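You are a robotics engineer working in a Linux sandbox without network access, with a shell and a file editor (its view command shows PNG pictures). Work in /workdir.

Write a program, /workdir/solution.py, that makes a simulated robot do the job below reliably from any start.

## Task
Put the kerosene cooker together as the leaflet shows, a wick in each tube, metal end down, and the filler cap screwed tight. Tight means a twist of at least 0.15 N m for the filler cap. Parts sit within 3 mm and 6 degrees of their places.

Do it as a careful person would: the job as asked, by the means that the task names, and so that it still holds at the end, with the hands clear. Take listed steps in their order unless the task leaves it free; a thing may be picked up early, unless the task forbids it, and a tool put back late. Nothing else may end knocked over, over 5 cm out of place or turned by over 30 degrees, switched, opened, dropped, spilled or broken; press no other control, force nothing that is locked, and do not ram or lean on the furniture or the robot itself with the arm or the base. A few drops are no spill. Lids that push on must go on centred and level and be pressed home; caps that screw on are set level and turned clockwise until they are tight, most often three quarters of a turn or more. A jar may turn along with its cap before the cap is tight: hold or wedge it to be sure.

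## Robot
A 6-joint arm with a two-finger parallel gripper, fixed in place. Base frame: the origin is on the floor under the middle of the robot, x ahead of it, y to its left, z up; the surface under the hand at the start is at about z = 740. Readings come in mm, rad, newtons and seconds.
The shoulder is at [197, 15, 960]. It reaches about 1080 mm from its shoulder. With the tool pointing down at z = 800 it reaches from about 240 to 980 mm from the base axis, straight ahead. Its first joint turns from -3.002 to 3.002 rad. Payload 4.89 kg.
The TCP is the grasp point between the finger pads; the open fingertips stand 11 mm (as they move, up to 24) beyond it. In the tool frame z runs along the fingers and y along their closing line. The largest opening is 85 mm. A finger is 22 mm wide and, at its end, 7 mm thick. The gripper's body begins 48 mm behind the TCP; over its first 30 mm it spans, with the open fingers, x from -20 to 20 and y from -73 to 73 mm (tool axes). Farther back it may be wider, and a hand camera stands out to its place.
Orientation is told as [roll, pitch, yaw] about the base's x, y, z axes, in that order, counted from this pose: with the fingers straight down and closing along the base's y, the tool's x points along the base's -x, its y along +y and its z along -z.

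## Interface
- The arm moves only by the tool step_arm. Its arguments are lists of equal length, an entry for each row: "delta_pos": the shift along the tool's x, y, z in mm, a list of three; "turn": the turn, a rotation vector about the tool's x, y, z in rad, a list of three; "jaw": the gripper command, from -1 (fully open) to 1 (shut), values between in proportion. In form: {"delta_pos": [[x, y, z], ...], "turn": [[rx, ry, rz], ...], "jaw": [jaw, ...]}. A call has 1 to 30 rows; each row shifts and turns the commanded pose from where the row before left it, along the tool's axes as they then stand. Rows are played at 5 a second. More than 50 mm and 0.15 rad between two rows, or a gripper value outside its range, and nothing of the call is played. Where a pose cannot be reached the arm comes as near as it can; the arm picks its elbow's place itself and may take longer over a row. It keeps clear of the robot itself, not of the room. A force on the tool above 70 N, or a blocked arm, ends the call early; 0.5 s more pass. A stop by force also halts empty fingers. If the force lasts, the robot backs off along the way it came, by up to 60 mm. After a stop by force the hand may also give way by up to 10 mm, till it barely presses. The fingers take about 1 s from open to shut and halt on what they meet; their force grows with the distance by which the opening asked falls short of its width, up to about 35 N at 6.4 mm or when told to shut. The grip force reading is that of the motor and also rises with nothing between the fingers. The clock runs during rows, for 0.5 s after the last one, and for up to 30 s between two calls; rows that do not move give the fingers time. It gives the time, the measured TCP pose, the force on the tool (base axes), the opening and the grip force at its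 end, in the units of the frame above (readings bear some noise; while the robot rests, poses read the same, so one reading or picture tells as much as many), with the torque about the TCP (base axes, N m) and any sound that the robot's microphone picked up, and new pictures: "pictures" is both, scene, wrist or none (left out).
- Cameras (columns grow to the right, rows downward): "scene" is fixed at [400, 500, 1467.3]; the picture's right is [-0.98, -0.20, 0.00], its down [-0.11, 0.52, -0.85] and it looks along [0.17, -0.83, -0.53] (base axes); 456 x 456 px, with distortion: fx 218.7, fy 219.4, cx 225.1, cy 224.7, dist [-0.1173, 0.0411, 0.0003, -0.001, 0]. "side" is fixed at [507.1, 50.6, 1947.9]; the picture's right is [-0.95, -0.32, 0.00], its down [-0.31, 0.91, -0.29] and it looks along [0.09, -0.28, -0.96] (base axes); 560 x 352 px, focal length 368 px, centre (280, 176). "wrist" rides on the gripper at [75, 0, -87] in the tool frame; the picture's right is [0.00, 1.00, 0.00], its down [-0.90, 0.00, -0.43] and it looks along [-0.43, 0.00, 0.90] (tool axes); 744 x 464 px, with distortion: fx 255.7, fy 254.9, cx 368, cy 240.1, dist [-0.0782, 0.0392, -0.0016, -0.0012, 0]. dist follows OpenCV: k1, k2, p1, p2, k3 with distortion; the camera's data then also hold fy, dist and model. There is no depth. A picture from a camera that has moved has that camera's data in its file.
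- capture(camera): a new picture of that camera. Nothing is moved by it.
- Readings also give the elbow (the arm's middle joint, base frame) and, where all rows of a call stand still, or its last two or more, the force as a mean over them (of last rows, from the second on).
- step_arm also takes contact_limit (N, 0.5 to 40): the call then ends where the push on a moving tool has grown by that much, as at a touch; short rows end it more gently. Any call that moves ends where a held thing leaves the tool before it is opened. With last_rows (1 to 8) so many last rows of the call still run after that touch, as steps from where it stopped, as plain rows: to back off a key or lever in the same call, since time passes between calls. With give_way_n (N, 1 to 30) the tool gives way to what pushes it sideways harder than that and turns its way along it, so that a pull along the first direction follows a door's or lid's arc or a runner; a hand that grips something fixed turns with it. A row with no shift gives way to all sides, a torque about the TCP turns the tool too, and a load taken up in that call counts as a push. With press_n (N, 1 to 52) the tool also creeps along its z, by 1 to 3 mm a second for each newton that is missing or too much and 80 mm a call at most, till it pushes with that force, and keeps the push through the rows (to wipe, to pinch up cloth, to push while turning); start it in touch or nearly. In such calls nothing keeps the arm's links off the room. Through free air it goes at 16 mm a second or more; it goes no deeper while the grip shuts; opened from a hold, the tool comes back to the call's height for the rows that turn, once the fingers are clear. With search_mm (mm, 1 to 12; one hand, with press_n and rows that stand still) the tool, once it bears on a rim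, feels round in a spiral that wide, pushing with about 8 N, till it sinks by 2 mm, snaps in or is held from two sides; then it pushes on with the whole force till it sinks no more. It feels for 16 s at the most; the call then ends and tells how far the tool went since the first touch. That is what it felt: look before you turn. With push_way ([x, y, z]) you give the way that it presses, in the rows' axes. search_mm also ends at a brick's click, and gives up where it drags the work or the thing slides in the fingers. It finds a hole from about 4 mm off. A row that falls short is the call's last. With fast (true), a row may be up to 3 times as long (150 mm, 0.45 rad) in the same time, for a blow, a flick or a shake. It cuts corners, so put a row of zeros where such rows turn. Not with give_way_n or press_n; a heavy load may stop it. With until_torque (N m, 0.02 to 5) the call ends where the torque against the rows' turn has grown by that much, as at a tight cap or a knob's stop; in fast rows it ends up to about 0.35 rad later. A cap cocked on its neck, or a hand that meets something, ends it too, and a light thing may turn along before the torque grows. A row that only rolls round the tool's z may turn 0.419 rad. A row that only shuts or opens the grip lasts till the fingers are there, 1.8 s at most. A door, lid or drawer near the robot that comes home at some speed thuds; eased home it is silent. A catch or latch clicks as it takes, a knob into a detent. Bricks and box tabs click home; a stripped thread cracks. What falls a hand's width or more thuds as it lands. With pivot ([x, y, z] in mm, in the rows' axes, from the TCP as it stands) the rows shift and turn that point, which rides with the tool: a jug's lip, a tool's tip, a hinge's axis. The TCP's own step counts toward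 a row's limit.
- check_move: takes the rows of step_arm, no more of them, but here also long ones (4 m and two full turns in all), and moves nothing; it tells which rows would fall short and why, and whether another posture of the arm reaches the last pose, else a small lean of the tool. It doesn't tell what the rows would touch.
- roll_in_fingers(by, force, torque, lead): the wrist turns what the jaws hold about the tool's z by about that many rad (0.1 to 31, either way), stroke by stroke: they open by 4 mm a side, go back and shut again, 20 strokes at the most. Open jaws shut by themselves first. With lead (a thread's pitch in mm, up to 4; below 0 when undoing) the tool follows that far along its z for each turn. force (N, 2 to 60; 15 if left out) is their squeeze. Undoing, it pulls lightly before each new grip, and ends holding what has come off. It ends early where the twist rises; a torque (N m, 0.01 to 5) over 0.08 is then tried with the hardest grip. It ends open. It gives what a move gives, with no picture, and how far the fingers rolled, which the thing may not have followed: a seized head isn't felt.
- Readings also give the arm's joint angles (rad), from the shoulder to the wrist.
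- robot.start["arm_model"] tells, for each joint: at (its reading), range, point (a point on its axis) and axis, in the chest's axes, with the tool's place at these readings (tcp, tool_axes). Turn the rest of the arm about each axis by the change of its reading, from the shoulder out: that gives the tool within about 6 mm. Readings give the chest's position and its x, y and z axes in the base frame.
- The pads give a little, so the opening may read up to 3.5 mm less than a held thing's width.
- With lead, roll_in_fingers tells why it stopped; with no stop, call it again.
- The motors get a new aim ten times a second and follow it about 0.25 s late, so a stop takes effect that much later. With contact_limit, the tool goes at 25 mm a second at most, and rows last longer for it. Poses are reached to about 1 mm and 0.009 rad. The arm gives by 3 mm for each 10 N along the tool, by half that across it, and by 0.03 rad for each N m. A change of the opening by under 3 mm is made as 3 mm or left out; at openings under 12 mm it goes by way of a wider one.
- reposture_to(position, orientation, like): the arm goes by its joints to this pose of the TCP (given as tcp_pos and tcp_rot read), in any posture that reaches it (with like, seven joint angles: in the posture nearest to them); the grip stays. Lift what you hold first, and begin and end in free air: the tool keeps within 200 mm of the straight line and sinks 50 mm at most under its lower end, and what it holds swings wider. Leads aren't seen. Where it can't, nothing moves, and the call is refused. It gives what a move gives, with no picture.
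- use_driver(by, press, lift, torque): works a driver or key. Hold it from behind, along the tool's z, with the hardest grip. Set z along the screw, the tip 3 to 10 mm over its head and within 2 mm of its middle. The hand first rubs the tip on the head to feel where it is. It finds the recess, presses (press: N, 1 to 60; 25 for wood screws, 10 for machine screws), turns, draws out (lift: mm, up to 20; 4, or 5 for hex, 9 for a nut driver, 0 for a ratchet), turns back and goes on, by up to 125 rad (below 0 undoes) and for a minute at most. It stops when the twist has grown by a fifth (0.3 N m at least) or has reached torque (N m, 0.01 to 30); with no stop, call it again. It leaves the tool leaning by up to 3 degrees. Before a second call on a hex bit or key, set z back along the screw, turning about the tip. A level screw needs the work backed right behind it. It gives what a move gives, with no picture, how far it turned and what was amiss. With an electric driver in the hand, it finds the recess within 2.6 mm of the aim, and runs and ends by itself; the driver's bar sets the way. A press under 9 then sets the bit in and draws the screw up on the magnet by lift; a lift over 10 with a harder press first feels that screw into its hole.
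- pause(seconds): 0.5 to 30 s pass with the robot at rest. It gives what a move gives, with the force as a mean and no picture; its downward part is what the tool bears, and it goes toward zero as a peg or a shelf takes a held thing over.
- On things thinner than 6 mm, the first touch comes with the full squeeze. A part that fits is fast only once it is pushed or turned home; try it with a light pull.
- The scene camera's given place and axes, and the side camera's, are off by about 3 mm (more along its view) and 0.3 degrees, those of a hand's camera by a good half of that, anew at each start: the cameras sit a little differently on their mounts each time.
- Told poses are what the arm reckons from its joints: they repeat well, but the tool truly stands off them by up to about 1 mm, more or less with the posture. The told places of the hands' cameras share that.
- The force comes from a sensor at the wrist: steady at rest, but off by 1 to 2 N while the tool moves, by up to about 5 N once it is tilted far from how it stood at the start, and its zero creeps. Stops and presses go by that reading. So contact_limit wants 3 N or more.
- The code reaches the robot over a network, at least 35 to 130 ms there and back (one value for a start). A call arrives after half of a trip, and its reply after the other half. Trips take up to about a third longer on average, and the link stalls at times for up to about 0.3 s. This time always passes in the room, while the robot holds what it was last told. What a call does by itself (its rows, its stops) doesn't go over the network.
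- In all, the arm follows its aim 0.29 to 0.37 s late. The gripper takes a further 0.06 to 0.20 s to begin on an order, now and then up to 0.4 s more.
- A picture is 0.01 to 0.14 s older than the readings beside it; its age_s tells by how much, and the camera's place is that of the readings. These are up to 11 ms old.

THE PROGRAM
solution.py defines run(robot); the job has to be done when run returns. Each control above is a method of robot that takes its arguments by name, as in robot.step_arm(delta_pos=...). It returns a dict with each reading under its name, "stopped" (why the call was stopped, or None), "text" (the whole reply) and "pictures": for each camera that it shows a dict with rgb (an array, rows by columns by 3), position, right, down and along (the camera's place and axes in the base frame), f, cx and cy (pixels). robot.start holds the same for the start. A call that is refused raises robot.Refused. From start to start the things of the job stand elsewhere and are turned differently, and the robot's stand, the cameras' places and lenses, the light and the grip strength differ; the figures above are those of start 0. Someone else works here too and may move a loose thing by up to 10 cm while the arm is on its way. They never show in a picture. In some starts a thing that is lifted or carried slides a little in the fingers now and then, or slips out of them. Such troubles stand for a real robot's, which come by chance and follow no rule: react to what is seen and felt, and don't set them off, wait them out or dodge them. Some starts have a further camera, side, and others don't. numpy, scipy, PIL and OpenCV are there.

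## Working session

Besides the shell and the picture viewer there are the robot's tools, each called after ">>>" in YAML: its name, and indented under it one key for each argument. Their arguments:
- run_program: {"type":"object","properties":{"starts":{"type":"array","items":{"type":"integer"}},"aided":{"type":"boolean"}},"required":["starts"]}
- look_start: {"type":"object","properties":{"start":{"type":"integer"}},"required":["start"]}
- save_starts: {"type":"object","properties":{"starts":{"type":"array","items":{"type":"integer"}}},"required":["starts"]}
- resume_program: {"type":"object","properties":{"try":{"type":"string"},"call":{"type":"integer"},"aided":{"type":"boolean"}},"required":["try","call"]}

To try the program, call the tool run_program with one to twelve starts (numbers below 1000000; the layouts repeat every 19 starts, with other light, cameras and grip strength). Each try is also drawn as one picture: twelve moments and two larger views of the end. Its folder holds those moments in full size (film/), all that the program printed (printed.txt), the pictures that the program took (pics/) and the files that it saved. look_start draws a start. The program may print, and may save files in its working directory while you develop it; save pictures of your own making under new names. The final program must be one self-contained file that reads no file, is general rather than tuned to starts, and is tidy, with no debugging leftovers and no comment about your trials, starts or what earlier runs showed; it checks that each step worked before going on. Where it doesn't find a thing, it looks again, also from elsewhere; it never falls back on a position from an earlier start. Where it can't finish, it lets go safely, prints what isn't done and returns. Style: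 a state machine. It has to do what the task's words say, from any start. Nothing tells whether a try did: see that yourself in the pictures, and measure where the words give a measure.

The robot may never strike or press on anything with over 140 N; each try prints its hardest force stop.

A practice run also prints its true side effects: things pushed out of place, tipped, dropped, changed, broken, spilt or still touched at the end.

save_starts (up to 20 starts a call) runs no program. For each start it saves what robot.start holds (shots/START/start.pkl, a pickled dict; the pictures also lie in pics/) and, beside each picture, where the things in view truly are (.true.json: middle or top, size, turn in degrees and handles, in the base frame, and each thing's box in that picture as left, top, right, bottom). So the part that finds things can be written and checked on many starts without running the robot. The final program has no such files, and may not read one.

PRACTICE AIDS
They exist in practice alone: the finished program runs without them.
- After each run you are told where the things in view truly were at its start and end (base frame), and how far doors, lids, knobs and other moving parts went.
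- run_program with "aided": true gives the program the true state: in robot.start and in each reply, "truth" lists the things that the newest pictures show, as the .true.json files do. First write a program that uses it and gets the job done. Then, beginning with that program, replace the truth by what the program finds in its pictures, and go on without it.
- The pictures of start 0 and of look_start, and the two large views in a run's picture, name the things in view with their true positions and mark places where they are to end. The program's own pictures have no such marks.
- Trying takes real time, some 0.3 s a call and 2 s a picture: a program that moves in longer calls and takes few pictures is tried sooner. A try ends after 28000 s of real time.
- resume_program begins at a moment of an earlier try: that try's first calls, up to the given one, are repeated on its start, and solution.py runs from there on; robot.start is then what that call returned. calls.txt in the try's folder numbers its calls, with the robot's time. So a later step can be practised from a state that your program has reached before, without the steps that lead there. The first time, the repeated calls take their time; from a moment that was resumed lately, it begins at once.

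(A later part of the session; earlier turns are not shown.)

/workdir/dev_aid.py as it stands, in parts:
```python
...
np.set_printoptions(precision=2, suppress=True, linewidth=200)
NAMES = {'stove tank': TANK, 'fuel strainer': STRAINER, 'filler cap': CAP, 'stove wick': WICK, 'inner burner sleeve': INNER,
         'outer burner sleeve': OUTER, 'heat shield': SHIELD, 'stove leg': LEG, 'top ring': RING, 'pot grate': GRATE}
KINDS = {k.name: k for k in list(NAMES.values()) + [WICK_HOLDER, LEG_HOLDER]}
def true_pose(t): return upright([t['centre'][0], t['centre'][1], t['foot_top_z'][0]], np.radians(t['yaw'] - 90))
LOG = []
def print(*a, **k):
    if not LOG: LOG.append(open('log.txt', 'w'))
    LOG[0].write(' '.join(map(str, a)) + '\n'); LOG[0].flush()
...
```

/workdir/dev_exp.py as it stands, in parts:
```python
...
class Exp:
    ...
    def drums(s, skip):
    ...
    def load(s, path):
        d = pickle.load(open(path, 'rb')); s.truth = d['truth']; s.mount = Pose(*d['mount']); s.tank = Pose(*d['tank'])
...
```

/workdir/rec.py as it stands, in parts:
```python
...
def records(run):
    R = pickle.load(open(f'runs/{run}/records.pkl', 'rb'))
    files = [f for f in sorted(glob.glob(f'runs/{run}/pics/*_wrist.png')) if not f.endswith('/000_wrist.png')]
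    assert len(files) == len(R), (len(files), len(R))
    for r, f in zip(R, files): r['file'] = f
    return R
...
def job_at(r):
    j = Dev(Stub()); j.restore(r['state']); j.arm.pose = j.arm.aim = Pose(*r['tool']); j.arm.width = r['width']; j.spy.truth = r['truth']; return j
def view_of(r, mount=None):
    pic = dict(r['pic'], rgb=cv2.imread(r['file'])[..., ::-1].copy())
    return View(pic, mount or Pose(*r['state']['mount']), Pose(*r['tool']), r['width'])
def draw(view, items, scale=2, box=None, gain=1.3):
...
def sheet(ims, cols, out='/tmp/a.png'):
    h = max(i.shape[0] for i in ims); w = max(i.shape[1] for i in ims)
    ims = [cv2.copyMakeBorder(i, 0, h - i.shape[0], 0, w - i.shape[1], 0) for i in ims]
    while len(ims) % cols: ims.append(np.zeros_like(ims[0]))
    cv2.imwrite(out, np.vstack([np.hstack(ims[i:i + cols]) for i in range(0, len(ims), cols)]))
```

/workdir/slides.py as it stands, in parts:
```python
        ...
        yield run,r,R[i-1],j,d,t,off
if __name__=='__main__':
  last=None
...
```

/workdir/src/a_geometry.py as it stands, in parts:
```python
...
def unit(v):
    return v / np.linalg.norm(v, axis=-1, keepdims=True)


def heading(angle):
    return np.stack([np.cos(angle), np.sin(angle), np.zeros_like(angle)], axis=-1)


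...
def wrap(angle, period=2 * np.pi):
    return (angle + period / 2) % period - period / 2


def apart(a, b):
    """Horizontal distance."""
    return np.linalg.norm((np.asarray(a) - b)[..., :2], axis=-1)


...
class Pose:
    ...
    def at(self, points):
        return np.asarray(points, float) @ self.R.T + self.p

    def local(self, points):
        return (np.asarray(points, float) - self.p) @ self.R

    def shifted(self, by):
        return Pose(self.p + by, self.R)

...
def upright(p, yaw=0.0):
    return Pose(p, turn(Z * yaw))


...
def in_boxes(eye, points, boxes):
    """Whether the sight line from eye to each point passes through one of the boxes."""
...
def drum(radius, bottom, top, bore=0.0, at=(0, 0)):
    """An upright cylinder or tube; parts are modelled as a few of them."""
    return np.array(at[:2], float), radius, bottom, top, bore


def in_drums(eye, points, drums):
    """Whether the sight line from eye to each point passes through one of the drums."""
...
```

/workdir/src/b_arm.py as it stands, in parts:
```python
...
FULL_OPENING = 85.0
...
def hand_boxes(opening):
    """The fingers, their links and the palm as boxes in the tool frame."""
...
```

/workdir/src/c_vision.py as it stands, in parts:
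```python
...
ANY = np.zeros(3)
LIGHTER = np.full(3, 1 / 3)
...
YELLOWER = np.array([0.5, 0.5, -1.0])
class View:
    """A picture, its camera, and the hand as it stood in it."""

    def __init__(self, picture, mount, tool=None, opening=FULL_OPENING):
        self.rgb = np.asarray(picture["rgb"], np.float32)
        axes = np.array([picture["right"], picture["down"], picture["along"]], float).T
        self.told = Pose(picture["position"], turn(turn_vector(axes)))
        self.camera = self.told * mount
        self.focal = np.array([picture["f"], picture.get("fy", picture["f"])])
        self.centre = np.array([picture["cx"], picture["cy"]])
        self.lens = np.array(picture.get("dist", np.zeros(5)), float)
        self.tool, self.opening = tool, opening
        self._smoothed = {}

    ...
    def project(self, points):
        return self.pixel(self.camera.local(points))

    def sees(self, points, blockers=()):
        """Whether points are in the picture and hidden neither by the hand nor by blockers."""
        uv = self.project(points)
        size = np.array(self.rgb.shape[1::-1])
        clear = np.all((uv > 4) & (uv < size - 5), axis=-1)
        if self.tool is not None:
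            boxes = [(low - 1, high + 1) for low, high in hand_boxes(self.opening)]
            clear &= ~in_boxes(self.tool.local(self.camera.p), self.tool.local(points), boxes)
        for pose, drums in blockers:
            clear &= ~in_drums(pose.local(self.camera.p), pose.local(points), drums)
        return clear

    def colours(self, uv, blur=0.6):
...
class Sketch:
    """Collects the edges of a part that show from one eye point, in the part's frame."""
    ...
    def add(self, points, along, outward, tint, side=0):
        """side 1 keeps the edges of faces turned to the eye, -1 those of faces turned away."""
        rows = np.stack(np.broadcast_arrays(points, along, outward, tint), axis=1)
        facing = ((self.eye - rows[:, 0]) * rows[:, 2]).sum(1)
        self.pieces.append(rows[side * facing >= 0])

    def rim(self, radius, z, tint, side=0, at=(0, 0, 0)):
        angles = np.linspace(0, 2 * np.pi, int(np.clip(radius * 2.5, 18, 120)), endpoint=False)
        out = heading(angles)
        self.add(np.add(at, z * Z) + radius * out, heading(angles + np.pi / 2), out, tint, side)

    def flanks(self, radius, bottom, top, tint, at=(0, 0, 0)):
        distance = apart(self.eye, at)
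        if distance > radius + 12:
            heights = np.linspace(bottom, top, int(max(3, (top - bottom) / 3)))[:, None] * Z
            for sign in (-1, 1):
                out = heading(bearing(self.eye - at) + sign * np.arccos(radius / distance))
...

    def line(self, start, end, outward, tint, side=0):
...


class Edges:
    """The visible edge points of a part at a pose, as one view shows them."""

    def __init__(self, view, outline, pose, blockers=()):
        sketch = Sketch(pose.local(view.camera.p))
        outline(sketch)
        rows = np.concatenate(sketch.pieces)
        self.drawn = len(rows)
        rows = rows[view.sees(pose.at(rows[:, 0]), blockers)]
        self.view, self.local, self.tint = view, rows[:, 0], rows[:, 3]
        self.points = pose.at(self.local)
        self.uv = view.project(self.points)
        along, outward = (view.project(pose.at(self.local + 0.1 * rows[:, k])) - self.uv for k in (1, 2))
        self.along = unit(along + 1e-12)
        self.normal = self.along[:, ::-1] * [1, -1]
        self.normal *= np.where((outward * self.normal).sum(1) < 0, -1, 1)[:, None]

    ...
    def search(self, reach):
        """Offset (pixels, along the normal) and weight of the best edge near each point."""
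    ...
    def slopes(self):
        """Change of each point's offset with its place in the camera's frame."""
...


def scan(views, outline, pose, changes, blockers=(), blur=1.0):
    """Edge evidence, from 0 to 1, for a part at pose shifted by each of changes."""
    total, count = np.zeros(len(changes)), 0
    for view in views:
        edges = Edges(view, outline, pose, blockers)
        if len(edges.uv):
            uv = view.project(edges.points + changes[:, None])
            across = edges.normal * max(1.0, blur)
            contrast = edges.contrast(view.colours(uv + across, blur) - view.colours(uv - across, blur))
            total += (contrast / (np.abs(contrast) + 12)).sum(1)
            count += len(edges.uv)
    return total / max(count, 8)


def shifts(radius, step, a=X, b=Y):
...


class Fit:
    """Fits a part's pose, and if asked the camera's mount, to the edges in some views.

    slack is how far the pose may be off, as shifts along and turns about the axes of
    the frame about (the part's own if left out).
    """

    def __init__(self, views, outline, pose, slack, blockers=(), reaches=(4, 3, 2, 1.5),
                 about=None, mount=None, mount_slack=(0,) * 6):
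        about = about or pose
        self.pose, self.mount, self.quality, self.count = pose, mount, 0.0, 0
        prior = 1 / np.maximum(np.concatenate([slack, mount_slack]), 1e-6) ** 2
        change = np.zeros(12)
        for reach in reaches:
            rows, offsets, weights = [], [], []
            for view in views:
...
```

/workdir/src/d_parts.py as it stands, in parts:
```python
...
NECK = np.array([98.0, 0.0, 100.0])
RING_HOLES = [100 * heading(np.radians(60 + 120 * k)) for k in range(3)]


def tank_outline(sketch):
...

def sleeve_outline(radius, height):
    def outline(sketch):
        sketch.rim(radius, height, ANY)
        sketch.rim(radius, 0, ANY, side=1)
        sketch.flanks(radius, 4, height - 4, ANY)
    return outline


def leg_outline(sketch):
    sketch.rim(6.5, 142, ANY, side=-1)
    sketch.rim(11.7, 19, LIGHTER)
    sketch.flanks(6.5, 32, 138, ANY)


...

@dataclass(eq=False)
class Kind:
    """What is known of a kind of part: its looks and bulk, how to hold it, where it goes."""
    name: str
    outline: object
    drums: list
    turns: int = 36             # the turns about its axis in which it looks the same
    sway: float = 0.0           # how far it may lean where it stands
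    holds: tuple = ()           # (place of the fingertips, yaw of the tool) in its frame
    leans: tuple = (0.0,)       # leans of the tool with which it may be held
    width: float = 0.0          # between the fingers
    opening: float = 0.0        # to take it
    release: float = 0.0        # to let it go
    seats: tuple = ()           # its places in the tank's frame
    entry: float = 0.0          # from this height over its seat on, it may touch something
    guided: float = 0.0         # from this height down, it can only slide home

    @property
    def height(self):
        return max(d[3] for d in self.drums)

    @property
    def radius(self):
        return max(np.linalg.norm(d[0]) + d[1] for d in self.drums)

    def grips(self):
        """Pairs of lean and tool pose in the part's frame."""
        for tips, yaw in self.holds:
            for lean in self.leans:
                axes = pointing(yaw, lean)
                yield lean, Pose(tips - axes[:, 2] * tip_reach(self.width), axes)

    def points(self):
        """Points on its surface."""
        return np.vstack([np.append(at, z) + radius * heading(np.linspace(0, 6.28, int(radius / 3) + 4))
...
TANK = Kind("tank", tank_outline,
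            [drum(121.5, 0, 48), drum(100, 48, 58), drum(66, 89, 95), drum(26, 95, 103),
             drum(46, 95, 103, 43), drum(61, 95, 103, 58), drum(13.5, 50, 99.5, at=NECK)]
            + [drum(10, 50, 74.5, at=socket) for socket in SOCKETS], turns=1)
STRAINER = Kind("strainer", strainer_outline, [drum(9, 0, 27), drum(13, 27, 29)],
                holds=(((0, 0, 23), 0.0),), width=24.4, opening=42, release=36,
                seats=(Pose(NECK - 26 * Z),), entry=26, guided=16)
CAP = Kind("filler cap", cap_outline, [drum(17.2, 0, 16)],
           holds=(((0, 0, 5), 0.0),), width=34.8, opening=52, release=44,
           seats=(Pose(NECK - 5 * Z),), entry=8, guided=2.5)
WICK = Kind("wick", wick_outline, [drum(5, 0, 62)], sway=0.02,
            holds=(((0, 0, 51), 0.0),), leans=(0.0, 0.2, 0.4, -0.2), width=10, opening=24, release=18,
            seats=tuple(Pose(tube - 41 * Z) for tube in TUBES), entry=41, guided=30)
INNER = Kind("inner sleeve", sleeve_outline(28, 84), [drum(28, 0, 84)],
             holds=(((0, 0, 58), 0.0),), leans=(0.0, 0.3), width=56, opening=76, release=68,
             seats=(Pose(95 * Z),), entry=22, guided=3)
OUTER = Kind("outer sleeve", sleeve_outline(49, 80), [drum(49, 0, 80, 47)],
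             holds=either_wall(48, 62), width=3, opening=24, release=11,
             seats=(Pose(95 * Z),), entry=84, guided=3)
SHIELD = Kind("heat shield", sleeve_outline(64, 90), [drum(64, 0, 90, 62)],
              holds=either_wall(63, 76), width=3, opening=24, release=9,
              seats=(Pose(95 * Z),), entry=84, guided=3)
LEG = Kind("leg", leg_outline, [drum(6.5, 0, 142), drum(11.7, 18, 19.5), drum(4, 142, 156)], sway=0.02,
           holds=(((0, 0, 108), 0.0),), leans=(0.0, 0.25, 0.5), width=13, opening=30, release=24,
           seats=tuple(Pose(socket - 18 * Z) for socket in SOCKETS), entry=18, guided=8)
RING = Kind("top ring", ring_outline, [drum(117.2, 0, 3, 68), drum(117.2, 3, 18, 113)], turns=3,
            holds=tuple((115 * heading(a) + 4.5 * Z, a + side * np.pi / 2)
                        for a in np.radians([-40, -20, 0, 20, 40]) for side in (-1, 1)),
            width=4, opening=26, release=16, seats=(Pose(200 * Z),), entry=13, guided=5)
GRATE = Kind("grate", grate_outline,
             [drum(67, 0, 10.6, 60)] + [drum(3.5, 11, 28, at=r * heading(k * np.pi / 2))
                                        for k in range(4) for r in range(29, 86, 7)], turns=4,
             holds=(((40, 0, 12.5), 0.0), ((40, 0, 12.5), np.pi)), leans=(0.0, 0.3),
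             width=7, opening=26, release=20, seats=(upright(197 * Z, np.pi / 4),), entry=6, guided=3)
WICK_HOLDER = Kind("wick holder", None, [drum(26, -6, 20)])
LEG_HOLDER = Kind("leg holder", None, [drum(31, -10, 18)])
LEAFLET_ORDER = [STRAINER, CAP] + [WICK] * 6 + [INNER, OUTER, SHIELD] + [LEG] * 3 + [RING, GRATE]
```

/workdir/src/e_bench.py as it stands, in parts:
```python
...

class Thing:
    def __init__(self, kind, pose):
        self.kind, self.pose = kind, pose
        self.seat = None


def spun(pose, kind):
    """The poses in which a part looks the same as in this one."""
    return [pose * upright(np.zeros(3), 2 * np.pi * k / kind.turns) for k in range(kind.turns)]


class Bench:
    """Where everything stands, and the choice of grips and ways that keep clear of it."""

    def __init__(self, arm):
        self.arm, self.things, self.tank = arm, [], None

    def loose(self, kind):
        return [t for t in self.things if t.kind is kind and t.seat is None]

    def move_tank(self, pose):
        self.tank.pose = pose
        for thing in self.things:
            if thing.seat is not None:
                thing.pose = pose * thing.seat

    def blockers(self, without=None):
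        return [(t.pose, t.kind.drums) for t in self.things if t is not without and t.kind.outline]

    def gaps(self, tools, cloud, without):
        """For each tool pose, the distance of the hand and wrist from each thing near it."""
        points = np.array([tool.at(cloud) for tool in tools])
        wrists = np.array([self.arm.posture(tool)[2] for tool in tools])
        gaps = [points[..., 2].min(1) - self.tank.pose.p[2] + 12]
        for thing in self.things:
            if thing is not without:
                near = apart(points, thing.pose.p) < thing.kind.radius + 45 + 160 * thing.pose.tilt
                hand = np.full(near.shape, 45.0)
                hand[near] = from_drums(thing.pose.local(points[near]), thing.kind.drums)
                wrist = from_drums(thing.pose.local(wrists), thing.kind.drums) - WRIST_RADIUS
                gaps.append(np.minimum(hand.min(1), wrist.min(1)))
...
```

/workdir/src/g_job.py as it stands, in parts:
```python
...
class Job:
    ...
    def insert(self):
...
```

```bash
cd /workdir; cat > /tmp/v.py <<'E'
import sys; sys.path.insert(0,'/workdir')
from rec import *
ims=[]
def hover(run,kind,k=0):
    R=records(run); L=[R[i-1] for i in range(1,len(R)) if R[i]['state']['held'] is not None and R[i-1]['state']['held'] is None and job_at(R[i]).part.kind is kind]
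    return L[k]
for run,kind in [('011_start1',INNER),('011_start6',INNER),('011_start1',OUTER),('011_start6',LEG),('011_start1',LEG),('011_start6',WICK),('011_start1',STRAINER),('011_start6',CAP)]:
    r=hover(run,kind); j=job_at(r); v=view_of(r); p=j.part.pose
    fit=Fit([v],kind.outline,p,(3,3,.4,0,0,0),[(p,kind.drums)],(4,3,2,1.5)); p=fit.pose
    c=v.project(p.at(kind.height*.6*Z)); h=95 if kind in(INNER,) else 140 if kind is OUTER else 95 if kind is LEG else 48
    ims.append(draw(v,[(kind.outline,p,[(p,kind.drums)])],190/h,(c[0]-h,max(c[1]-h,0),c[0]+h,c[1]+h),1.3))
sheet(ims,4)
E
python3 /tmp/v.py
```

```text
(no output)
```

View /tmp/a.png

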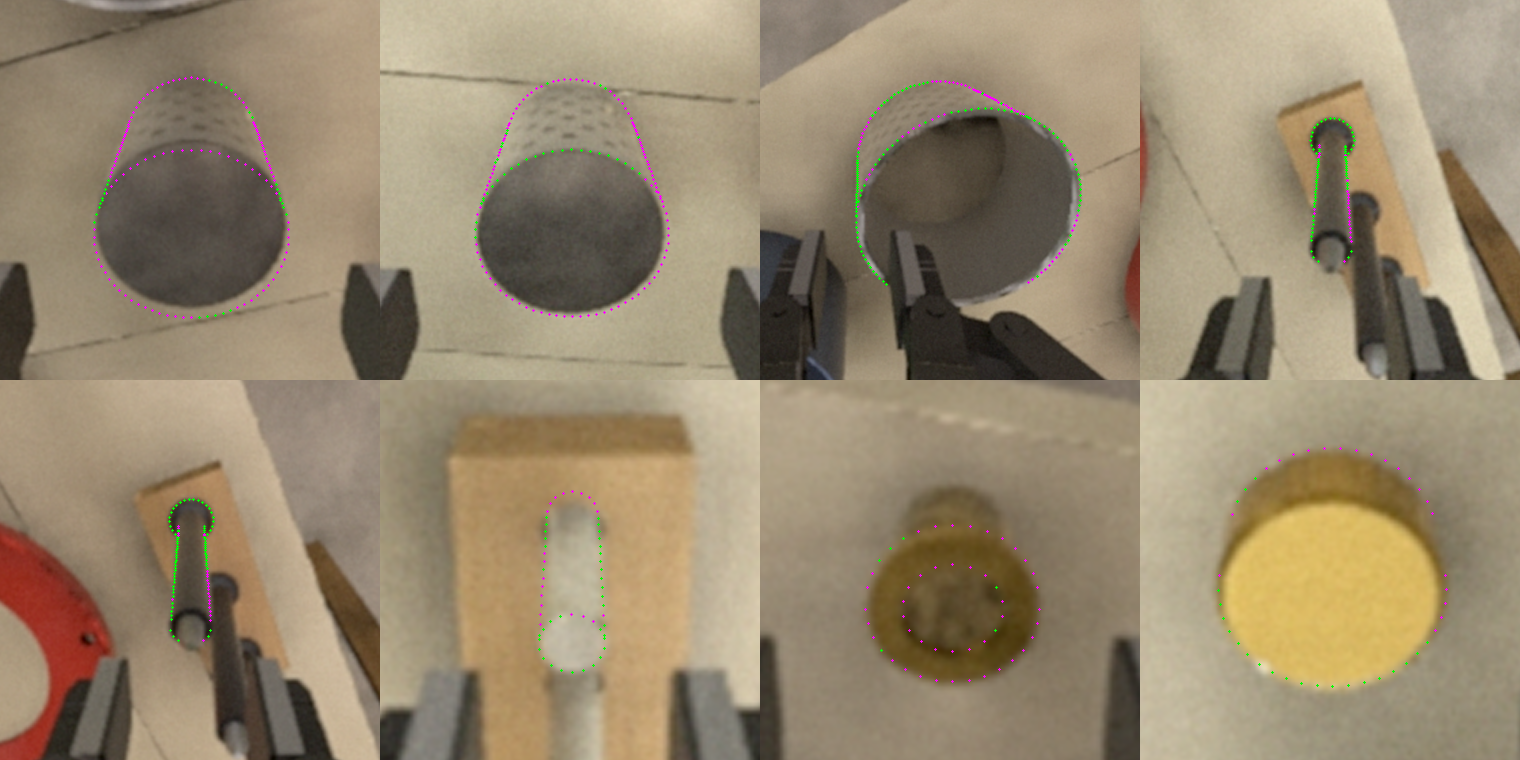

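```bash
cd /workdir; cp -r src src_v1; cp dev_aid.py dev_aid_v1.py; python3 - <<'E'
import re
s=open('src/c_vision.py').read()
s=s.replace('''        for pose, drums in blockers:
            clear &= ~in_drums(pose.local(self.camera.p), pose.local(points), drums)
        return clear
''','''        for thing in blockers:
            clear &= ~in_drums(thing.pose.local(self.camera.p), thing.pose.local(points), thing.kind.drums)
        return clear

    def free_pixels(self):
        """1 where the picture shows something else than the hand, 0 elsewhere."""
        free = np.pad(np.ones(np.subtract(self.rgb.shape[:2], 8), np.uint8), 4)
        for low, high in hand_boxes(self.opening)[:-1]:
            cloud = np.stack(np.meshgrid(*np.linspace(low - 2, high + 2, 4).T), -1).reshape(-1, 3)
            uv = np.clip(self.project(self.tool.at(cloud)), -2000, 2000).astype(np.int32)
            cv2.fillConvexPoly(free, cv2.convexHull(uv), 0)
        return free
''')
s=s.replace('''    def __init__(self, picture, mount, tool=None, opening=FULL_OPENING):''','''    def __init__(self, picture, mount, tool, opening):''')
s=s.replace('''        if self.tool is not None:
            boxes = [(low - 1, high + 1) for low, high in hand_boxes(self.opening)]
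            clear &= ~in_boxes(self.tool.local(self.camera.p), self.tool.local(points), boxes)
''','''        boxes = [(low - 1, high + 1) for low, high in hand_boxes(self.opening)]
        clear &= ~in_boxes(self.tool.local(self.camera.p), self.tool.local(points), boxes)
''')
s=s.replace('''    """The visible edge points of a part at a pose, as one view shows them."""

    def __init__(self, view, outline, pose, blockers=()):
        sketch = Sketch(pose.local(view.camera.p))
        outline(sketch)
        rows = np.concatenate(sketch.pieces)
        self.drawn = len(rows)
''','''    """The visible edge points of a thing at a pose, as one view shows them."""

    def __init__(self, view, thing, pose, blockers=()):
        rows = thing.edges(pose.local(view.camera.p))
''')
s=s.replace('def scan(views, outline, pose','def scan(views, thing, pose').replace('Edges(view, outline,','Edges(view, thing,').replace('def __init__(self, views, outline, pose, slack','def __init__(self, views, thing, pose, slack')
s=s.replace("for a part at pose shifted","for a thing at pose shifted").replace("Fits a part's pose","Fits a thing's pose").replace("(the part's own if left out)","(the thing's own if left out)")
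open('src/c_vision.py','w').write(s)
E
cat > src/f_search.py <<'E'
# ---------------------------------------------------------------- searching the table

CELL = 2.0


class Chart:
    """The edges that several views show, laid out on level planes over a patch of table."""

    def __init__(self, views, table, low, high):
        self.views, self.table = views, table
        self.free = [view.free_pixels() for view in views]
        axes = [a + CELL * np.arange(np.ceil((b - a) / CELL / 8) * 8) for a, b in zip(low[:2], high)]
        self.cells = np.stack(np.meshgrid(*axes, [table]), -1)[:, :, 0]
        self._planes, self._fields = {}, {}

    def _plane(self, z):
        """For each view, the colour's slopes along x and y and the view's weight in each cell."""
        if z not in self._planes:
            size, layers = self.cells.shape[1::-1], []
            knots = cv2.resize(self.cells, (size[0] // 4, size[1] // 4)) + z * Z
            for view, free in zip(self.views, self.free):
                uv = cv2.resize(view.project(knots).astype(np.float32), size)
                rgb = cv2.GaussianBlur(view.colours(uv), (0, 0), 0.8)
                steep = ((view.camera.p - knots)[..., 2] / np.linalg.norm(view.camera.p - knots, axis=-1))
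                weight = cv2.resize(steep.astype(np.float32) ** 4, size) * cv2.remap(free, uv, None, 0)
                layers.append([cv2.Sobel(rgb, -1, k, 1 - k, scale=0.25) for k in (1, 0)] + [weight])
            self._planes = {z: layers}
        return self._planes[z]

    def _field(self, z, tint):
        """Edge strength and direction as complex numbers; for ANY the angle is doubled."""
        if (z, tint) not in self._fields:
            total, weights = 0, 0.4
            for dx, dy, weight in self._plane(z):
                slope = dx + 1j * dy
                if any(tint):
                    slope = slope @ np.float32(tint)
                    total += weight * slope / (np.abs(slope) + 8)
                else:
                    total += weight * (slope ** 2).sum(-1) / ((np.abs(slope) ** 2).sum(-1) + 200)
                weights += weight
            self._fields[z, tint] = total / weights
        return self._fields[z, tint]

    def evidence(self, thing, yaw=0.0):
        """For each cell, how well the edges agree with the thing standing there."""
        rows = thing.edges(1e5 * Z)
        rows = rows[np.abs(rows[:, 1, 2]) < 0.9]
        places, outward = ((rows[:, k, 0] + 1j * rows[:, k, 1]) * np.exp(1j * yaw) for k in (0, 2))
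        half = int(np.abs(places).max() / CELL) + 2
        i, j = (np.round(part / CELL).astype(int) + half for part in (places.imag, places.real))
        keys = [(3 * round(row[0, 2] / 3), tuple(row[3])) for row in rows]
        total = 0
        for z, tint in sorted(set(keys)):
            these = np.array([key == (z, tint) for key in keys])
            kernel = np.zeros((2 * half + 1,) * 2, np.complex64)
            np.add.at(kernel, (i[these], j[these]), outward[these] ** (1 if any(tint) else 2))
            for part in (np.real, np.imag):
                total += cv2.filter2D(part(self._field(z, tint)).copy(), -1, part(kernel).copy(),
                                      borderType=cv2.BORDER_CONSTANT)
        return total / len(rows)

    def candidates(self, thing, others, count=3):
        """The likeliest poses of a thing in the room that the others leave."""
        yaws = np.arange(0, np.pi, 0.09) if thing.kind.oblong else np.zeros(1)
        maps = np.array([self.evidence(thing, yaw) for yaw in yaws])
        best = maps.max(0)
        for other in others:
            best[apart(self.cells, other.pose.p) < other.kind.footing + thing.kind.footing - 8] = -1
        for _ in range(count):
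            peak = np.unravel_index(best.argmax(), best.shape)
            yield upright(self.cells[peak], yaws[maps[:, peak[0], peak[1]].argmax()])
            best[apart(self.cells, self.cells[peak]) < 20] = -1

    def find(self, thing, others):
        """The best fit of a thing anywhere on the patch."""
        return max((self._refine(thing, pose, others) for pose in self.candidates(thing, others)),
                   key=lambda fit: fit.quality)

    def _refine(self, thing, pose, others):
        kind = thing.kind
        middle = pose.at(kind.height / 2 * Z)
        views = sorted(self.views, key=lambda v: apart(v.camera.p, middle) + 400 * ~v.sees(middle))[:4]
        if kind.turns < ROUND and not kind.oblong:
            poses = [upright(pose.p, yaw) for yaw in np.arange(0, 2 * np.pi / kind.turns, 0.05)]
            pose = max(poses, key=lambda p: scan(views[:3], thing, p, shifts(2, 2)).max())
        changes = shifts(5, 1)
        pose = pose.shifted(changes[scan(views, thing, pose, changes, others).argmax()])
        return Fit(views, thing, pose, (3, 3, 0.5, 0, 0, 0.05 * (kind.turns < ROUND)), others, (3, 2, 1.5))


E
python3 - <<'E'
s=open('/workdir/src/d_parts.py').read()
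s=s.replace('''RING_HOLES = [100 * heading(np.radians(60 + 120 * k)) for k in range(3)]
''','''RING_HOLES = [100 * heading(np.radians(60 + 120 * k)) for k in range(3)]
ROUND = 36
''')
s=s.replace('''def sleeve_outline(radius, height):
    def outline(sketch):
        sketch.rim(radius, height, ANY)
        sketch.rim(radius, 0, ANY, side=1)
        sketch.flanks(radius, 4, height - 4, ANY)
    return outline
''','''def inner_outline(sketch):
    sketch.rim(27, 84, ANY)


def outer_outline(sketch):
    sketch.rim(49, 80, ANY)


def shield_outline(sketch):
    sketch.rim(64, 90, ANY)
    sketch.rim(64, 0, ANY, side=1)
    sketch.flanks(64, 4, 86, ANY)
''')
s=s.replace("sleeve_outline(28, 84)","inner_outline").replace("sleeve_outline(49, 80)","outer_outline").replace("sleeve_outline(64, 90)","shield_outline")
s=s.replace("sketch.rim(11.7, 19, LIGHTER)","sketch.rim(11.7, 19, ANY)")
s=s.replace('''@dataclass(eq=False)''','''def block_outline(length, width, height):
    def outline(sketch):
        for out, along, reach, span in ((X, Y, length, width), (Y, X, width, length)):
            for sign in (-1, 1):
                for z, side in ((height, -1), (0, 1)):
                    middle = sign * reach / 2 * out + z * Z
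                    sketch.line(middle - (span / 2 - 2) * along, middle + (span / 2 - 2) * along,
                                sign * out, -YELLOWER, side)
    return outline


@dataclass(eq=False)''')
s=s.replace("turns: int = 36             #","turns: int = ROUND          #")
s=s.replace('''    def grips(self):''','''    @property
    def oblong(self):
        return self.turns == 2

    @property
    def footing(self):
        """The radius of a circle of table that it surely takes up."""
        return self.drums[0][1]

    def grips(self):''')
s=s.replace('''WICK_HOLDER = Kind("wick holder", None, [drum(26, -6, 20)])
LEG_HOLDER = Kind("leg holder", None, [drum(31, -10, 18)])
''','''WICK_HOLDER = Kind("wick holder", block_outline(200, 45, 26),
                   [drum(22.5, 0, 26, at=(x, 0)) for x in np.linspace(-77, 77, 8)], turns=2)
LEG_HOLDER = Kind("leg holder", block_outline(130, 50, 28),
                  [drum(25, 0, 28, at=(x, 0)) for x in np.linspace(-40, 40, 5)], turns=2)
STORES = {WICK_HOLDER: (WICK, [Pose((34 * (k - 2.5), 0, 6)) for k in range(6)]),
          LEG_HOLDER: (LEG, [Pose((45 * (k - 1), 0, 10)) for k in range(3)])}
''')
s=s.rstrip('\n')+'''


class Thing:
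    """A part, holder or the tank where it is thought to be, with the parts that it carries."""

    def __init__(self, kind, pose=None):
        self.kind, self.pose = kind, pose or Pose()
        self.base, self.seat, self.riders = None, None, []

    def place(self, pose):
        self.pose = pose
        for rider in self.riders:
            rider.pose = pose * rider.seat

    def put_on(self, base, seat):
        self.base, self.seat, self.pose = base, seat, base.pose * seat
        base.riders.append(self)

    def take_off(self):
        if self.base:
            self.base.riders.remove(self)
        self.base = self.seat = None

    def edges(self, eye):
        """Rows of (point, along, outward, tint) for the edges that show from eye, in its frame."""
        members = [(self.kind, Pose())] + [(rider.kind, rider.seat) for rider in self.riders]
        pieces = []
        for kind, seat in members:
            sketch = Sketch(seat.local(eye))
            kind.outline(sketch)
            rows = np.concatenate(sketch.pieces)
            rows[:, :3] = rows[:, :3] @ seat.R.T
            rows[:, 0] += seat.p
            pieces.append(rows)
        rows = np.concatenate(pieces)
        for kind, seat in members:
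            rows = rows[~in_drums(seat.local(eye), seat.local(rows[:, 0]), kind.drums)]
        return rows


'''
open('/workdir/src/d_parts.py','w').write(s)
E
cat > build_v.sh <<'E'
#!/bin/bash
cd /workdir; cat src/[abcdf]_*.py > vis.py; python3 -c "import vis"
E
chmod +x build_v.sh; ./build_v.sh
cat > rv.py <<'E'
# offline helpers on old records, with the new vision code (vis.py)
import pickle, glob, json, time
from vis import *
np.set_printoptions(precision=2, suppress=True, linewidth=200)
NAMES = {'stove tank': TANK, 'fuel strainer': STRAINER, 'filler cap': CAP, 'stove wick': WICK, 'inner burner sleeve': INNER,
         'outer burner sleeve': OUTER, 'heat shield': SHIELD, 'stove leg': LEG, 'top ring': RING, 'pot grate': GRATE, 'wick holder': WICK_HOLDER, 'leg holder': LEG_HOLDER}
KINDS = {k.name: k for k in NAMES.values()}
def true_pose(t): return upright([t['centre'][0], t['centre'][1], t['foot_top_z'][0]], np.radians(t['yaw'] - (0 if t['name'] == 'wick holder' else 90)))
def records(run):
    R = pickle.load(open(f'/workdir/runs/{run}/records.pkl', 'rb'))
    files = [f for f in sorted(glob.glob(f'/workdir/runs/{run}/pics/*_wrist.png')) if not f.endswith('/000_wrist.png')]
    for r, f in zip(R, files): r['file'] = f
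    return R
def view_of(r, mount=None):
    pic = dict(r['pic'], rgb=cv2.imread(r['file'])[..., ::-1].copy())
    return View(pic, mount or Pose(*r['state']['mount']), Pose(*r['tool']), r['width'])
def draw(view, items, scale=2, box=None, gain=1.3):
    im = (255 * (view.rgb[..., ::-1] / 255) ** (1 / gain)).astype(np.uint8); im = cv2.resize(im, None, fx=scale, fy=scale, interpolation=cv2.INTER_CUBIC)
    for thing, pose, blockers in items:
        e = Edges(view, thing, pose, blockers)
        if len(e.uv):
            off, w = e.search(1.5)
            for uv, o, k in zip(e.uv, off, w):
                cv2.circle(im, tuple(((uv + .5) * scale).astype(int)), 1, (0, 255, 0) if k > .5 and abs(o) < .9 else (255, 0, 255), -1)
    if box: im = im[max(int(box[1] * scale), 0):int(box[3] * scale), max(int(box[0] * scale), 0):int(box[2] * scale)]
    return im
def sheet(ims, cols, out='/tmp/a.png'):
    h = max(i.shape[0] for i in ims); w = max(i.shape[1] for i in ims)
    ims = [cv2.copyMakeBorder(i, 0, h - i.shape[0], 0, w - i.shape[1], 0) for i in ims]
    while len(ims) % cols: ims.append(np.zeros_like(ims[0]))
    cv2.imwrite(out, np.vstack([np.hstack(ims[i:i + cols]) for i in range(0, len(ims), cols)]))
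def stocked(kind):
    t = Thing(kind)
    for seat in STORES.get(kind, (None, []))[1]: Thing(STORES[kind][0]).put_on(t, seat)
    return t
SURVEYS = ['011_start%d' % k for k in (0, 1, 2, 4, 5, 6)] + ['010_start8', '010_start17'] + ['012_start%d' % k for k in (3, 7, 9, 10, 11, 12, 13, 14, 15, 16, 18)]
E
cat > t_find.py <<'E'
from rv import *
import sys
for run in sys.argv[1:] or SURVEYS:
    R = records(run); mount = Pose(*R[-1]['state']['mount']); t0 = time.process_time()
    truth = {t['name']: t for r in R[:8] for t in r['truth']}
    others = []; out = ''
    for kind in (TANK, RING, WICK_HOLDER, LEG_HOLDER, SHIELD, GRATE, OUTER, INNER, CAP, STRAINER):
        if kind in (TANK, RING):
            views = [view_of(r, Pose() if kind is TANK else mount) for r in R[:8]]
            chart = Chart(views, 740, (100, -950), (1300, 450))
        th = stocked(kind)
        fits = [chart._refine(th, p, others) for p in chart.candidates(th, others)]
        k = int(np.argmax([f.quality for f in fits])); f = fits[k]; th.place(f.pose); others += [th] + th.riders
        rest = max([g.quality for g in fits if apart(g.pose.p, f.pose.p) > 8] + [0])
        t = [t for n, t in truth.items() if NAMES.get(n) is kind]
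        err = '%.0f' % apart(t[0]['centre'], f.pose.p) if t else '?'
        if t and kind.turns < ROUND: err += '/%.0f' % abs(np.degrees(wrap(true_pose(t[0]).yaw - f.pose.yaw, 2 * np.pi / kind.turns)))
        out += f" {kind.name[:2]}{'#%d' % k if k else ''} {f.quality * 100:.0f}:{rest * 100:.0f} e{err} |"
    print(run[4:], out, '%.0fs' % (time.process_time() - t0), flush=True)
E
python3 t_find.py 012_start3 011_start1
```

```text
start3  ta 65:6 e5/0 | to 87:0 e1/0 | wi 73:60 e? | le 74:48 e? | he 88:15 e2 | gr 86:11 e2/0 | ou 56:31 e4 | in 58:26 e1 | fi 51:34 e2 | st 85:28 e1 | 25s
start1  ta 70:8 e3/0 | to 82:0 e2/0 | wi 61:51 e? | le 72:48 e2/0 | he 63:17 e1 | gr 77:9 e2/0 | ou 43:23 e1 | in 51:27 e3 | fi 40:25 e3 | st 84:30 e1 | 24s
```

```bash
cd /workdir; export OMP_NUM_THREADS=1 OPENBLAS_NUM_THREADS=1; (python3 t_find.py 011_start{0,2,4,5,6} 010_start{8,17} 012_start7 > /tmp/f1 2>&1 &  python3 t_find.py 012_start{9,10,11,12,13,14,15,16,18} > /tmp/f2 2>&1; wait); cat /tmp/f1 /tmp/f2
```

```text
start0  ta 70:9 e1/0 | to#2 89:0 e2/0 | wi 65:60 e? | le 74:54 e? | he 82:16 e2 | gr 81:9 e1/0 | ou 63:27 e2 | in 55:33 e2 | fi 59:34 e2 | st 77:21 e1 | 24s
start2  ta 75:13 e1/0 | to#2 93:0 e1/0 | wi 75:64 e? | le 71:51 e? | he 82:15 e1 | gr 81:11 e2/0 | ou 74:46 e2 | in 54:31 e2 | fi 60:50 e2 | st 81:30 e1 | 24s
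start4  ta 74:12 e4/1 | to 78:0 e2/0 | wi 64:53 e? | le 70:50 e? | he 72:11 e2 | gr 81:7 e2/0 | ou 60:31 e4 | in 42:30 e3 | fi 47:36 e? | st 69:29 e2 | 24s
start5  ta 79:9 e2/0 | to 82:0 e1/0 | wi 72:62 e? | le 69:43 e? | he 69:11 e1 | gr 77:13 e1/0 | ou 49:28 e2 | in 53:36 e1 | fi 63:18 e0 | st 77:32 e1 | 25s
start6  ta 70:8 e3/0 | to 77:11 e2/0 | wi 72:64 e? | le 68:41 e? | he 64:18 e0 | gr 81:10 e0/0 | ou 47:28 e1 | in 52:38 e2 | fi#2 81:54 e768 | st 74:33 e1 | 24s
start8  ta 53:9 e1/0 | to 84:0 e1/0 | wi 71:57 e1/0 | le 71:48 e? | he 76:19 e2 | gr 81:13 e1/0 | ou 58:20 e3 | in 67:28 e2 | fi 69:37 e1 | st 91:26 e1 | 24s
start17  ta 38:8 e2/1 | to 81:0 e2/0 | wi 65:55 e1/0 | le 73:50 e? | he 52:18 e1 | gr 78:11 e1/0 | ou 63:21 e1 | in 58:33 e4 | fi 70:20 e2 | st 83:29 e1 | 26s
start7  ta 77:9 e3/0 | to 84:15 e2/0 | wi 76:66 e? | le 73:48 e? | he 70:18 e1 | gr 85:11 e1/0 | ou 47:19 e4 | in 52:42 e1 | fi 57:35 e1 | st 73:25 e1 | 26s
start9  ta 67:11 e2/0 | to 90:0 e2/0 | wi 65:53 e? | le 75:48 e? | he 70:14 e1 | gr 82:9 e2/0 | ou 55:22 e3 | in 55:25 e1 | fi 53:16 e1 | st 54:29 e0 | 24s
start10  ta 67:10 e2/0 | to#1 81:0 e1/0 | wi 60:52 e? | le 75:55 e? | he 69:11 e0 | gr 73:8 e2/0 | ou 64:28 e1 | in 61:45 e2 | fi 43:18 e1 | st 63:22 e1 | 23s
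start11  ta 78:9 e2/0 | to 86:0 e2/0 | wi 73:63 e? | le 75:54 e? | he 71:15 e2 | gr 81:10 e1/0 | ou 47:32 e3 | in 46:31 e1 | fi#2 66:52 e776 | st 89:30 e2 | 25s
start12  ta 76:10 e3/0 | to#2 87:0 e3/0 | wi 67:56 e? | le 72:51 e? | he 74:18 e2 | gr 80:10 e2/0 | ou 70:33 e3 | in 54:26 e2 | fi 54:42 e2 | st 73:26 e1 | 25s
start13  ta 66:9 e3/0 | to#2 78:0 e1/0 | wi 62:49 e? | le 72:48 e? | he 59:10 e0 | gr 76:10 e1/0 | ou#2 58:56 e341 | in 47:17 e2 | fi 55:26 e1 | st 73:24 e1 | 23s
start14  ta 79:9 e2/0 | to 87:0 e2/0 | wi 73:64 e? | le 69:48 e? | he 76:22 e1 | gr 84:8 e1/0 | ou 50:29 e3 | in 48:42 e1 | fi#2 56:47 e590 | st 83:26 e2 | 24s
start15  ta 77:9 e2/0 | to 86:13 e2/0 | wi 76:65 e? | le 77:53 e? | he 76:17 e2 | gr 84:9 e2/0 | ou 46:27 e2 | in 57:39 e3 | fi#2 67:44 e390 | st 70:33 e2 | 25s
start16  ta 77:8 e2/0 | to 87:0 e0/0 | wi 64:55 e? | le 77:53 e? | he 63:16 e2 | gr 76:10 e2/0 | ou 62:20 e1 | in 61:32 e2 | fi 60:59 e1 | st 72:26 e1 | 25s
start18  ta 71:11 e2/0 | to 81:0 e3/0 | wi 63:52 e? | le 67:50 e? | he 68:18 e3 | gr 78:9 e3/0 | ou#1 62:60 e372 | in 49:15 e1 | fi#2 41:40 e? | st 47:25 e2 | 25s
```

```bash
cd /workdir; cat > t_rims.py <<'E'
from rv import *
import sys, dataclasses
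FULL = ['010_start8', '010_start17'] + ['011_start%d' % k for k in (0, 1, 2, 3, 5, 6, 7)]
def things_of(r):
    T = []
    for n, p, seat in r['state']['things']:
        if 'holder' in n: T.append(None)
        else: T.append(Thing(KINDS[n], Pose(*p)))
    return T
def hover_cases(kind):
    for run in FULL:
        R = records(run); mount = Pose(*R[-1]['state']['mount']); n = 0
        for i in range(1, len(R)):
            st = R[i]['state']
            if st['held'] is not None and R[i - 1]['state']['held'] is None and st['things'][st['part']][0] == kind.name and n < 2:
                n += 1; T = things_of(R[i - 1]); th = T[st['part']]
                V = [view_of(r, mount) for r in R[:13]]; mid = th.pose.at(kind.height / 2 * Z)
                V = sorted(V, key=lambda v: apart(v.camera.p, mid) + 400 * ~v.sees(mid))[:2]
                yield [view_of(R[i - 1], mount)] + V, th.pose, [t for t in T if t and t is not th]
def tune(kind, pieces, rounds=4):
    C = list(hover_cases(kind)); P = [list(p) for p in pieces]
    def model(ps):
        def outline(sk):
            for typ, r, z, tint, side in ps:
                sk.rim(r, z, tint, side) if typ == 'rim' else sk.flanks(r, z, side, tint)
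        return Thing(dataclasses.replace(kind, outline=outline, drums=[drum(d[1] - .7, d[2] + 1, d[3] - 1.5, d[4] and d[4] + .3, d[0]) for d in kind.drums]))
    poses = [c[1] for c in C]
    for it in range(rounds):
        fits = [Fit(c[0], model(P), p, (3, 3, .4, kind.sway, kind.sway, 0), c[2], (3, 2, 1.5)) for c, p in zip(C, [c[1] for c in C])]
        out = []
        for p in P:
            A, b, W = [], [], []
            for c, f in zip(C, fits):
                for v in c[0]:
                    try: e = Edges(v, model([p]), f.pose, c[2])
                    except ValueError: continue
                    if not len(e.uv): continue
                    o, w = e.search(2); _, J = e.slopes(); J = J @ v.camera.R.T
                    A.append(np.stack([(J * unit(e.local * [1, 1, 0])).sum(1), J[:, 2]], 1)); b.append(o); W.append(w)
            A, b, W = np.vstack(A), np.concatenate(b), np.concatenate(W); x = np.zeros(2)
            for _ in range(8):
                t = W / (1 + ((b - A @ x) / .6) ** 2); x = np.linalg.solve((A.T * t) @ A + np.diag([1, 30]), (A.T * t) @ b)
            p[1] += x[0]; p[2] += x[1] * (p[0] == 'rim')
            out.append('%s r%.2f z%.1f s%d w%.2f good%.2f' % (p[0], p[1], p[2], p[4], W.mean(), (W * (abs(b - A @ x) < .9)).mean()))
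    print(kind.name, 'q', np.round([f.quality for f in fits], 2)); print('    ' + '\n    '.join(out), flush=True)
if __name__ == '__main__':
  if sys.argv[1] == 'a':
    tune(CAP, [('rim', 17, 16, -YELLOWER, -1), ('rim', 17, 0, -YELLOWER, 1), ('rim', 17, 16, ANY, 1)])
    tune(STRAINER, [('rim', 13, 29, -YELLOWER, -1), ('rim', 13, 28, -YELLOWER, 1), ('rim', 7.5, 29, ANY, 0), ('rim', 8.5, 1, -YELLOWER, 1)])
    tune(INNER, [('rim', 27, 84, LIGHTER, -1), ('rim', 27, 84, LIGHTER, 1), ('rim', 28, 0, ANY, 1), ('fl', 28, 4, ANY, 80)])
    tune(OUTER, [('rim', 49, 80, ANY, -1), ('rim', 49, 80, ANY, 1), ('rim', 47, 80, LIGHTER, -1), ('rim', 47, 80, LIGHTER, 1), ('rim', 49, 0, ANY, 1), ('rim', 47, 0, ANY, -1), ('fl', 49, 4, ANY, 76)])
  else:
    tune(SHIELD, [('rim', 64, 90, ANY, -1), ('rim', 64, 90, ANY, 1), ('rim', 62, 90, LIGHTER, 1), ('rim', 64, 0, ANY, 1), ('rim', 62, 0, ANY, -1), ('fl', 64, 4, ANY, 86)])
    tune(LEG, [('rim', 6.5, 142, ANY, -1), ('rim', 6.5, 142, ANY, 1), ('rim', 11.7, 19, ANY, -1), ('rim', 11.7, 19, ANY, 1), ('fl', 6.5, 32, ANY, 138)])
    tune(WICK, [('rim', 5, 62, -Z, -1), ('rim', 5, 62, ANY, 1), ('rim', 5, 20, ANY, 1), ('fl', 5, 24, ANY, 60)])
E
export OMP_NUM_THREADS=1 OPENBLAS_NUM_THREADS=1; (python3 t_rims.py a > /tmp/f1 2>&1 & python3 t_rims.py b > /tmp/f2 2>&1; wait); cat /tmp/f1 /tmp/f2
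```

```text
filler cap q [0.8  0.75 0.6  0.58 0.75 0.62 0.6  0.62 0.56]
    rim r17.19 z15.4 s-1 w0.88 good0.80
    rim r16.49 z0.1 s1 w0.72 good0.61
    rim r17.45 z16.3 s1 w0.81 good0.49
Traceback (most recent call last):
  File "/workdir/t_rims.py", line 49, in <module>
    tune(STRAINER, [('rim', 13, 29, -YELLOWER, -1), ('rim', 13, 28, -YELLOWER, 1), ('rim', 7.5, 29, ANY, 0), ('rim', 8.5, 1, -YELLOWER, 1)])
    ~~~~^^^^^^^^^^^^^^^^^^^^^^^^^^^^^^^^^^^^^^^^^^^^^^^^^^^^^^^^^^^^^^^^^^^^^^^^^^^^^^^^^^^^^^^^^^^^^^^^^^^^^^^^^^^^^^^^^^^^^^^^^^^^^^^^^^^^
  File "/workdir/t_rims.py", line 40, in tune
    A, b, W = np.vstack(A), np.concatenate(b), np.concatenate(W); x = np.zeros(2)
              ~~~~~~~~~^^^
ValueError: need at least one array to concatenate
heat shield q [0.63 0.64 0.71 0.62 0.79 0.27 0.55 0.61 0.72]
    rim r63.64 z89.9 s-1 w0.88 good0.71
    rim r63.80 z89.1 s1 w0.87 good0.64
    rim r61.84 z90.9 s1 w0.70 good0.45
    rim r63.95 z0.1 s1 w0.81 good0.75
    rim r61.34 z0.9 s-1 w0.64 good0.57
    fl r62.85 z4.0 s86 w0.90 good0.35
leg q [0.87 0.79 0.78 0.71 0.86 0.79 0.84 0.84 0.86 0.81 0.82 0.85 0.83 0.77 0.79 0.71 0.85 0.86]
    rim r6.86 z142.5 s-1 w0.90 good0.77
    rim r6.82 z142.2 s1 w0.84 good0.68
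    rim r12.01 z20.2 s-1 w0.97 good0.91
    rim r11.74 z18.5 s1 w0.97 good0.95
    fl r6.42 z32.0 s138 w0.96 good0.79
wick q [0.8  0.88 0.75 0.69 0.77 0.79 0.67 0.69 0.88 0.9  0.88 0.9  0.74 0.84 0.83 0.76 0.8  0.75]
    rim r4.81 z62.2 s-1 w0.99 good0.96
    rim r4.97 z62.0 s1 w0.90 good0.83
    rim r6.07 z20.1 s1 w0.86 good0.77
    fl r4.72 z24.0 s60 w0.89 good0.71
```

```bash
cd /workdir; sed -i 's/            A, b, W = np.vstack(A)/            if not A: continue\n            A, b, W = np.vstack(A)/' t_rims.py; sed -i "s/^    tune(CAP, .*/    tune(CAP, [('rim', 17, 16, -YELLOWER, -1), ('rim', 17, 0, -YELLOWER, 1), ('fl', 17, 2, -YELLOWER, 14)])/" t_rims.py; python3 t_rims.py a
```

```text
filler cap q [0.81 0.88 0.71 0.67 0.84 0.66 0.77 0.72 0.77]
    rim r17.15 z15.3 s-1 w0.88 good0.84
    rim r16.64 z0.1 s1 w0.72 good0.63
    fl r17.18 z2.0 s14 w0.93 good0.85
strainer q [0.86 0.43 0.74 0.65 0.78 0.75 0.98 0.84 0.89]
    rim r12.71 z29.1 s-1 w0.83 good0.82
    rim r12.98 z27.2 s1 w0.83 good0.75
    rim r7.87 z29.1 s0 w0.77 good0.73
inner sleeve q [0.7  0.61 0.64 0.48 0.78 0.64 0.81 0.64 0.67]
    rim r27.66 z81.8 s-1 w0.97 good0.93
    rim r28.55 z82.2 s1 w0.91 good0.76
    rim r27.64 z0.4 s1 w0.60 good0.51
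    fl r27.87 z4.0 s80 w0.72 good0.49
outer sleeve q [0.67 0.6  0.53 0.44 0.61 0.66 0.73 0.51 0.6 ]
    rim r48.85 z80.1 s-1 w0.92 good0.68
    rim r48.91 z79.9 s1 w0.90 good0.57
    rim r46.50 z80.1 s-1 w0.93 good0.60
    rim r46.59 z79.8 s1 w0.90 good0.73
    rim r49.00 z0.0 s1 w0.55 good0.48
    rim r46.05 z0.6 s-1 w0.47 good0.40
    fl r49.15 z4.0 s76 w0.74 good0.56
```

```bash
cd /workdir; cat > /tmp/v.py <<'E'
import sys; sys.path.insert(0,'/workdir')
from t_rims import *
ims=[]
for kind,ks in ((OUTER,(0,3,5,7)),(SHIELD,(2,5))):
  C=list(hover_cases(kind))
  for k in ks:
    V,p,B=C[k]; v=V[0]; c=v.project(p.at(kind.height*.7*Z)); h=125 if kind is OUTER else 160
    ims.append(draw(v,[],250/h,(c[0]-h,c[1]-h,c[0]+h,c[1]+h),1.3))
sheet(ims,3)
E
python3 /tmp/v.py
```

```text
(no output)
```

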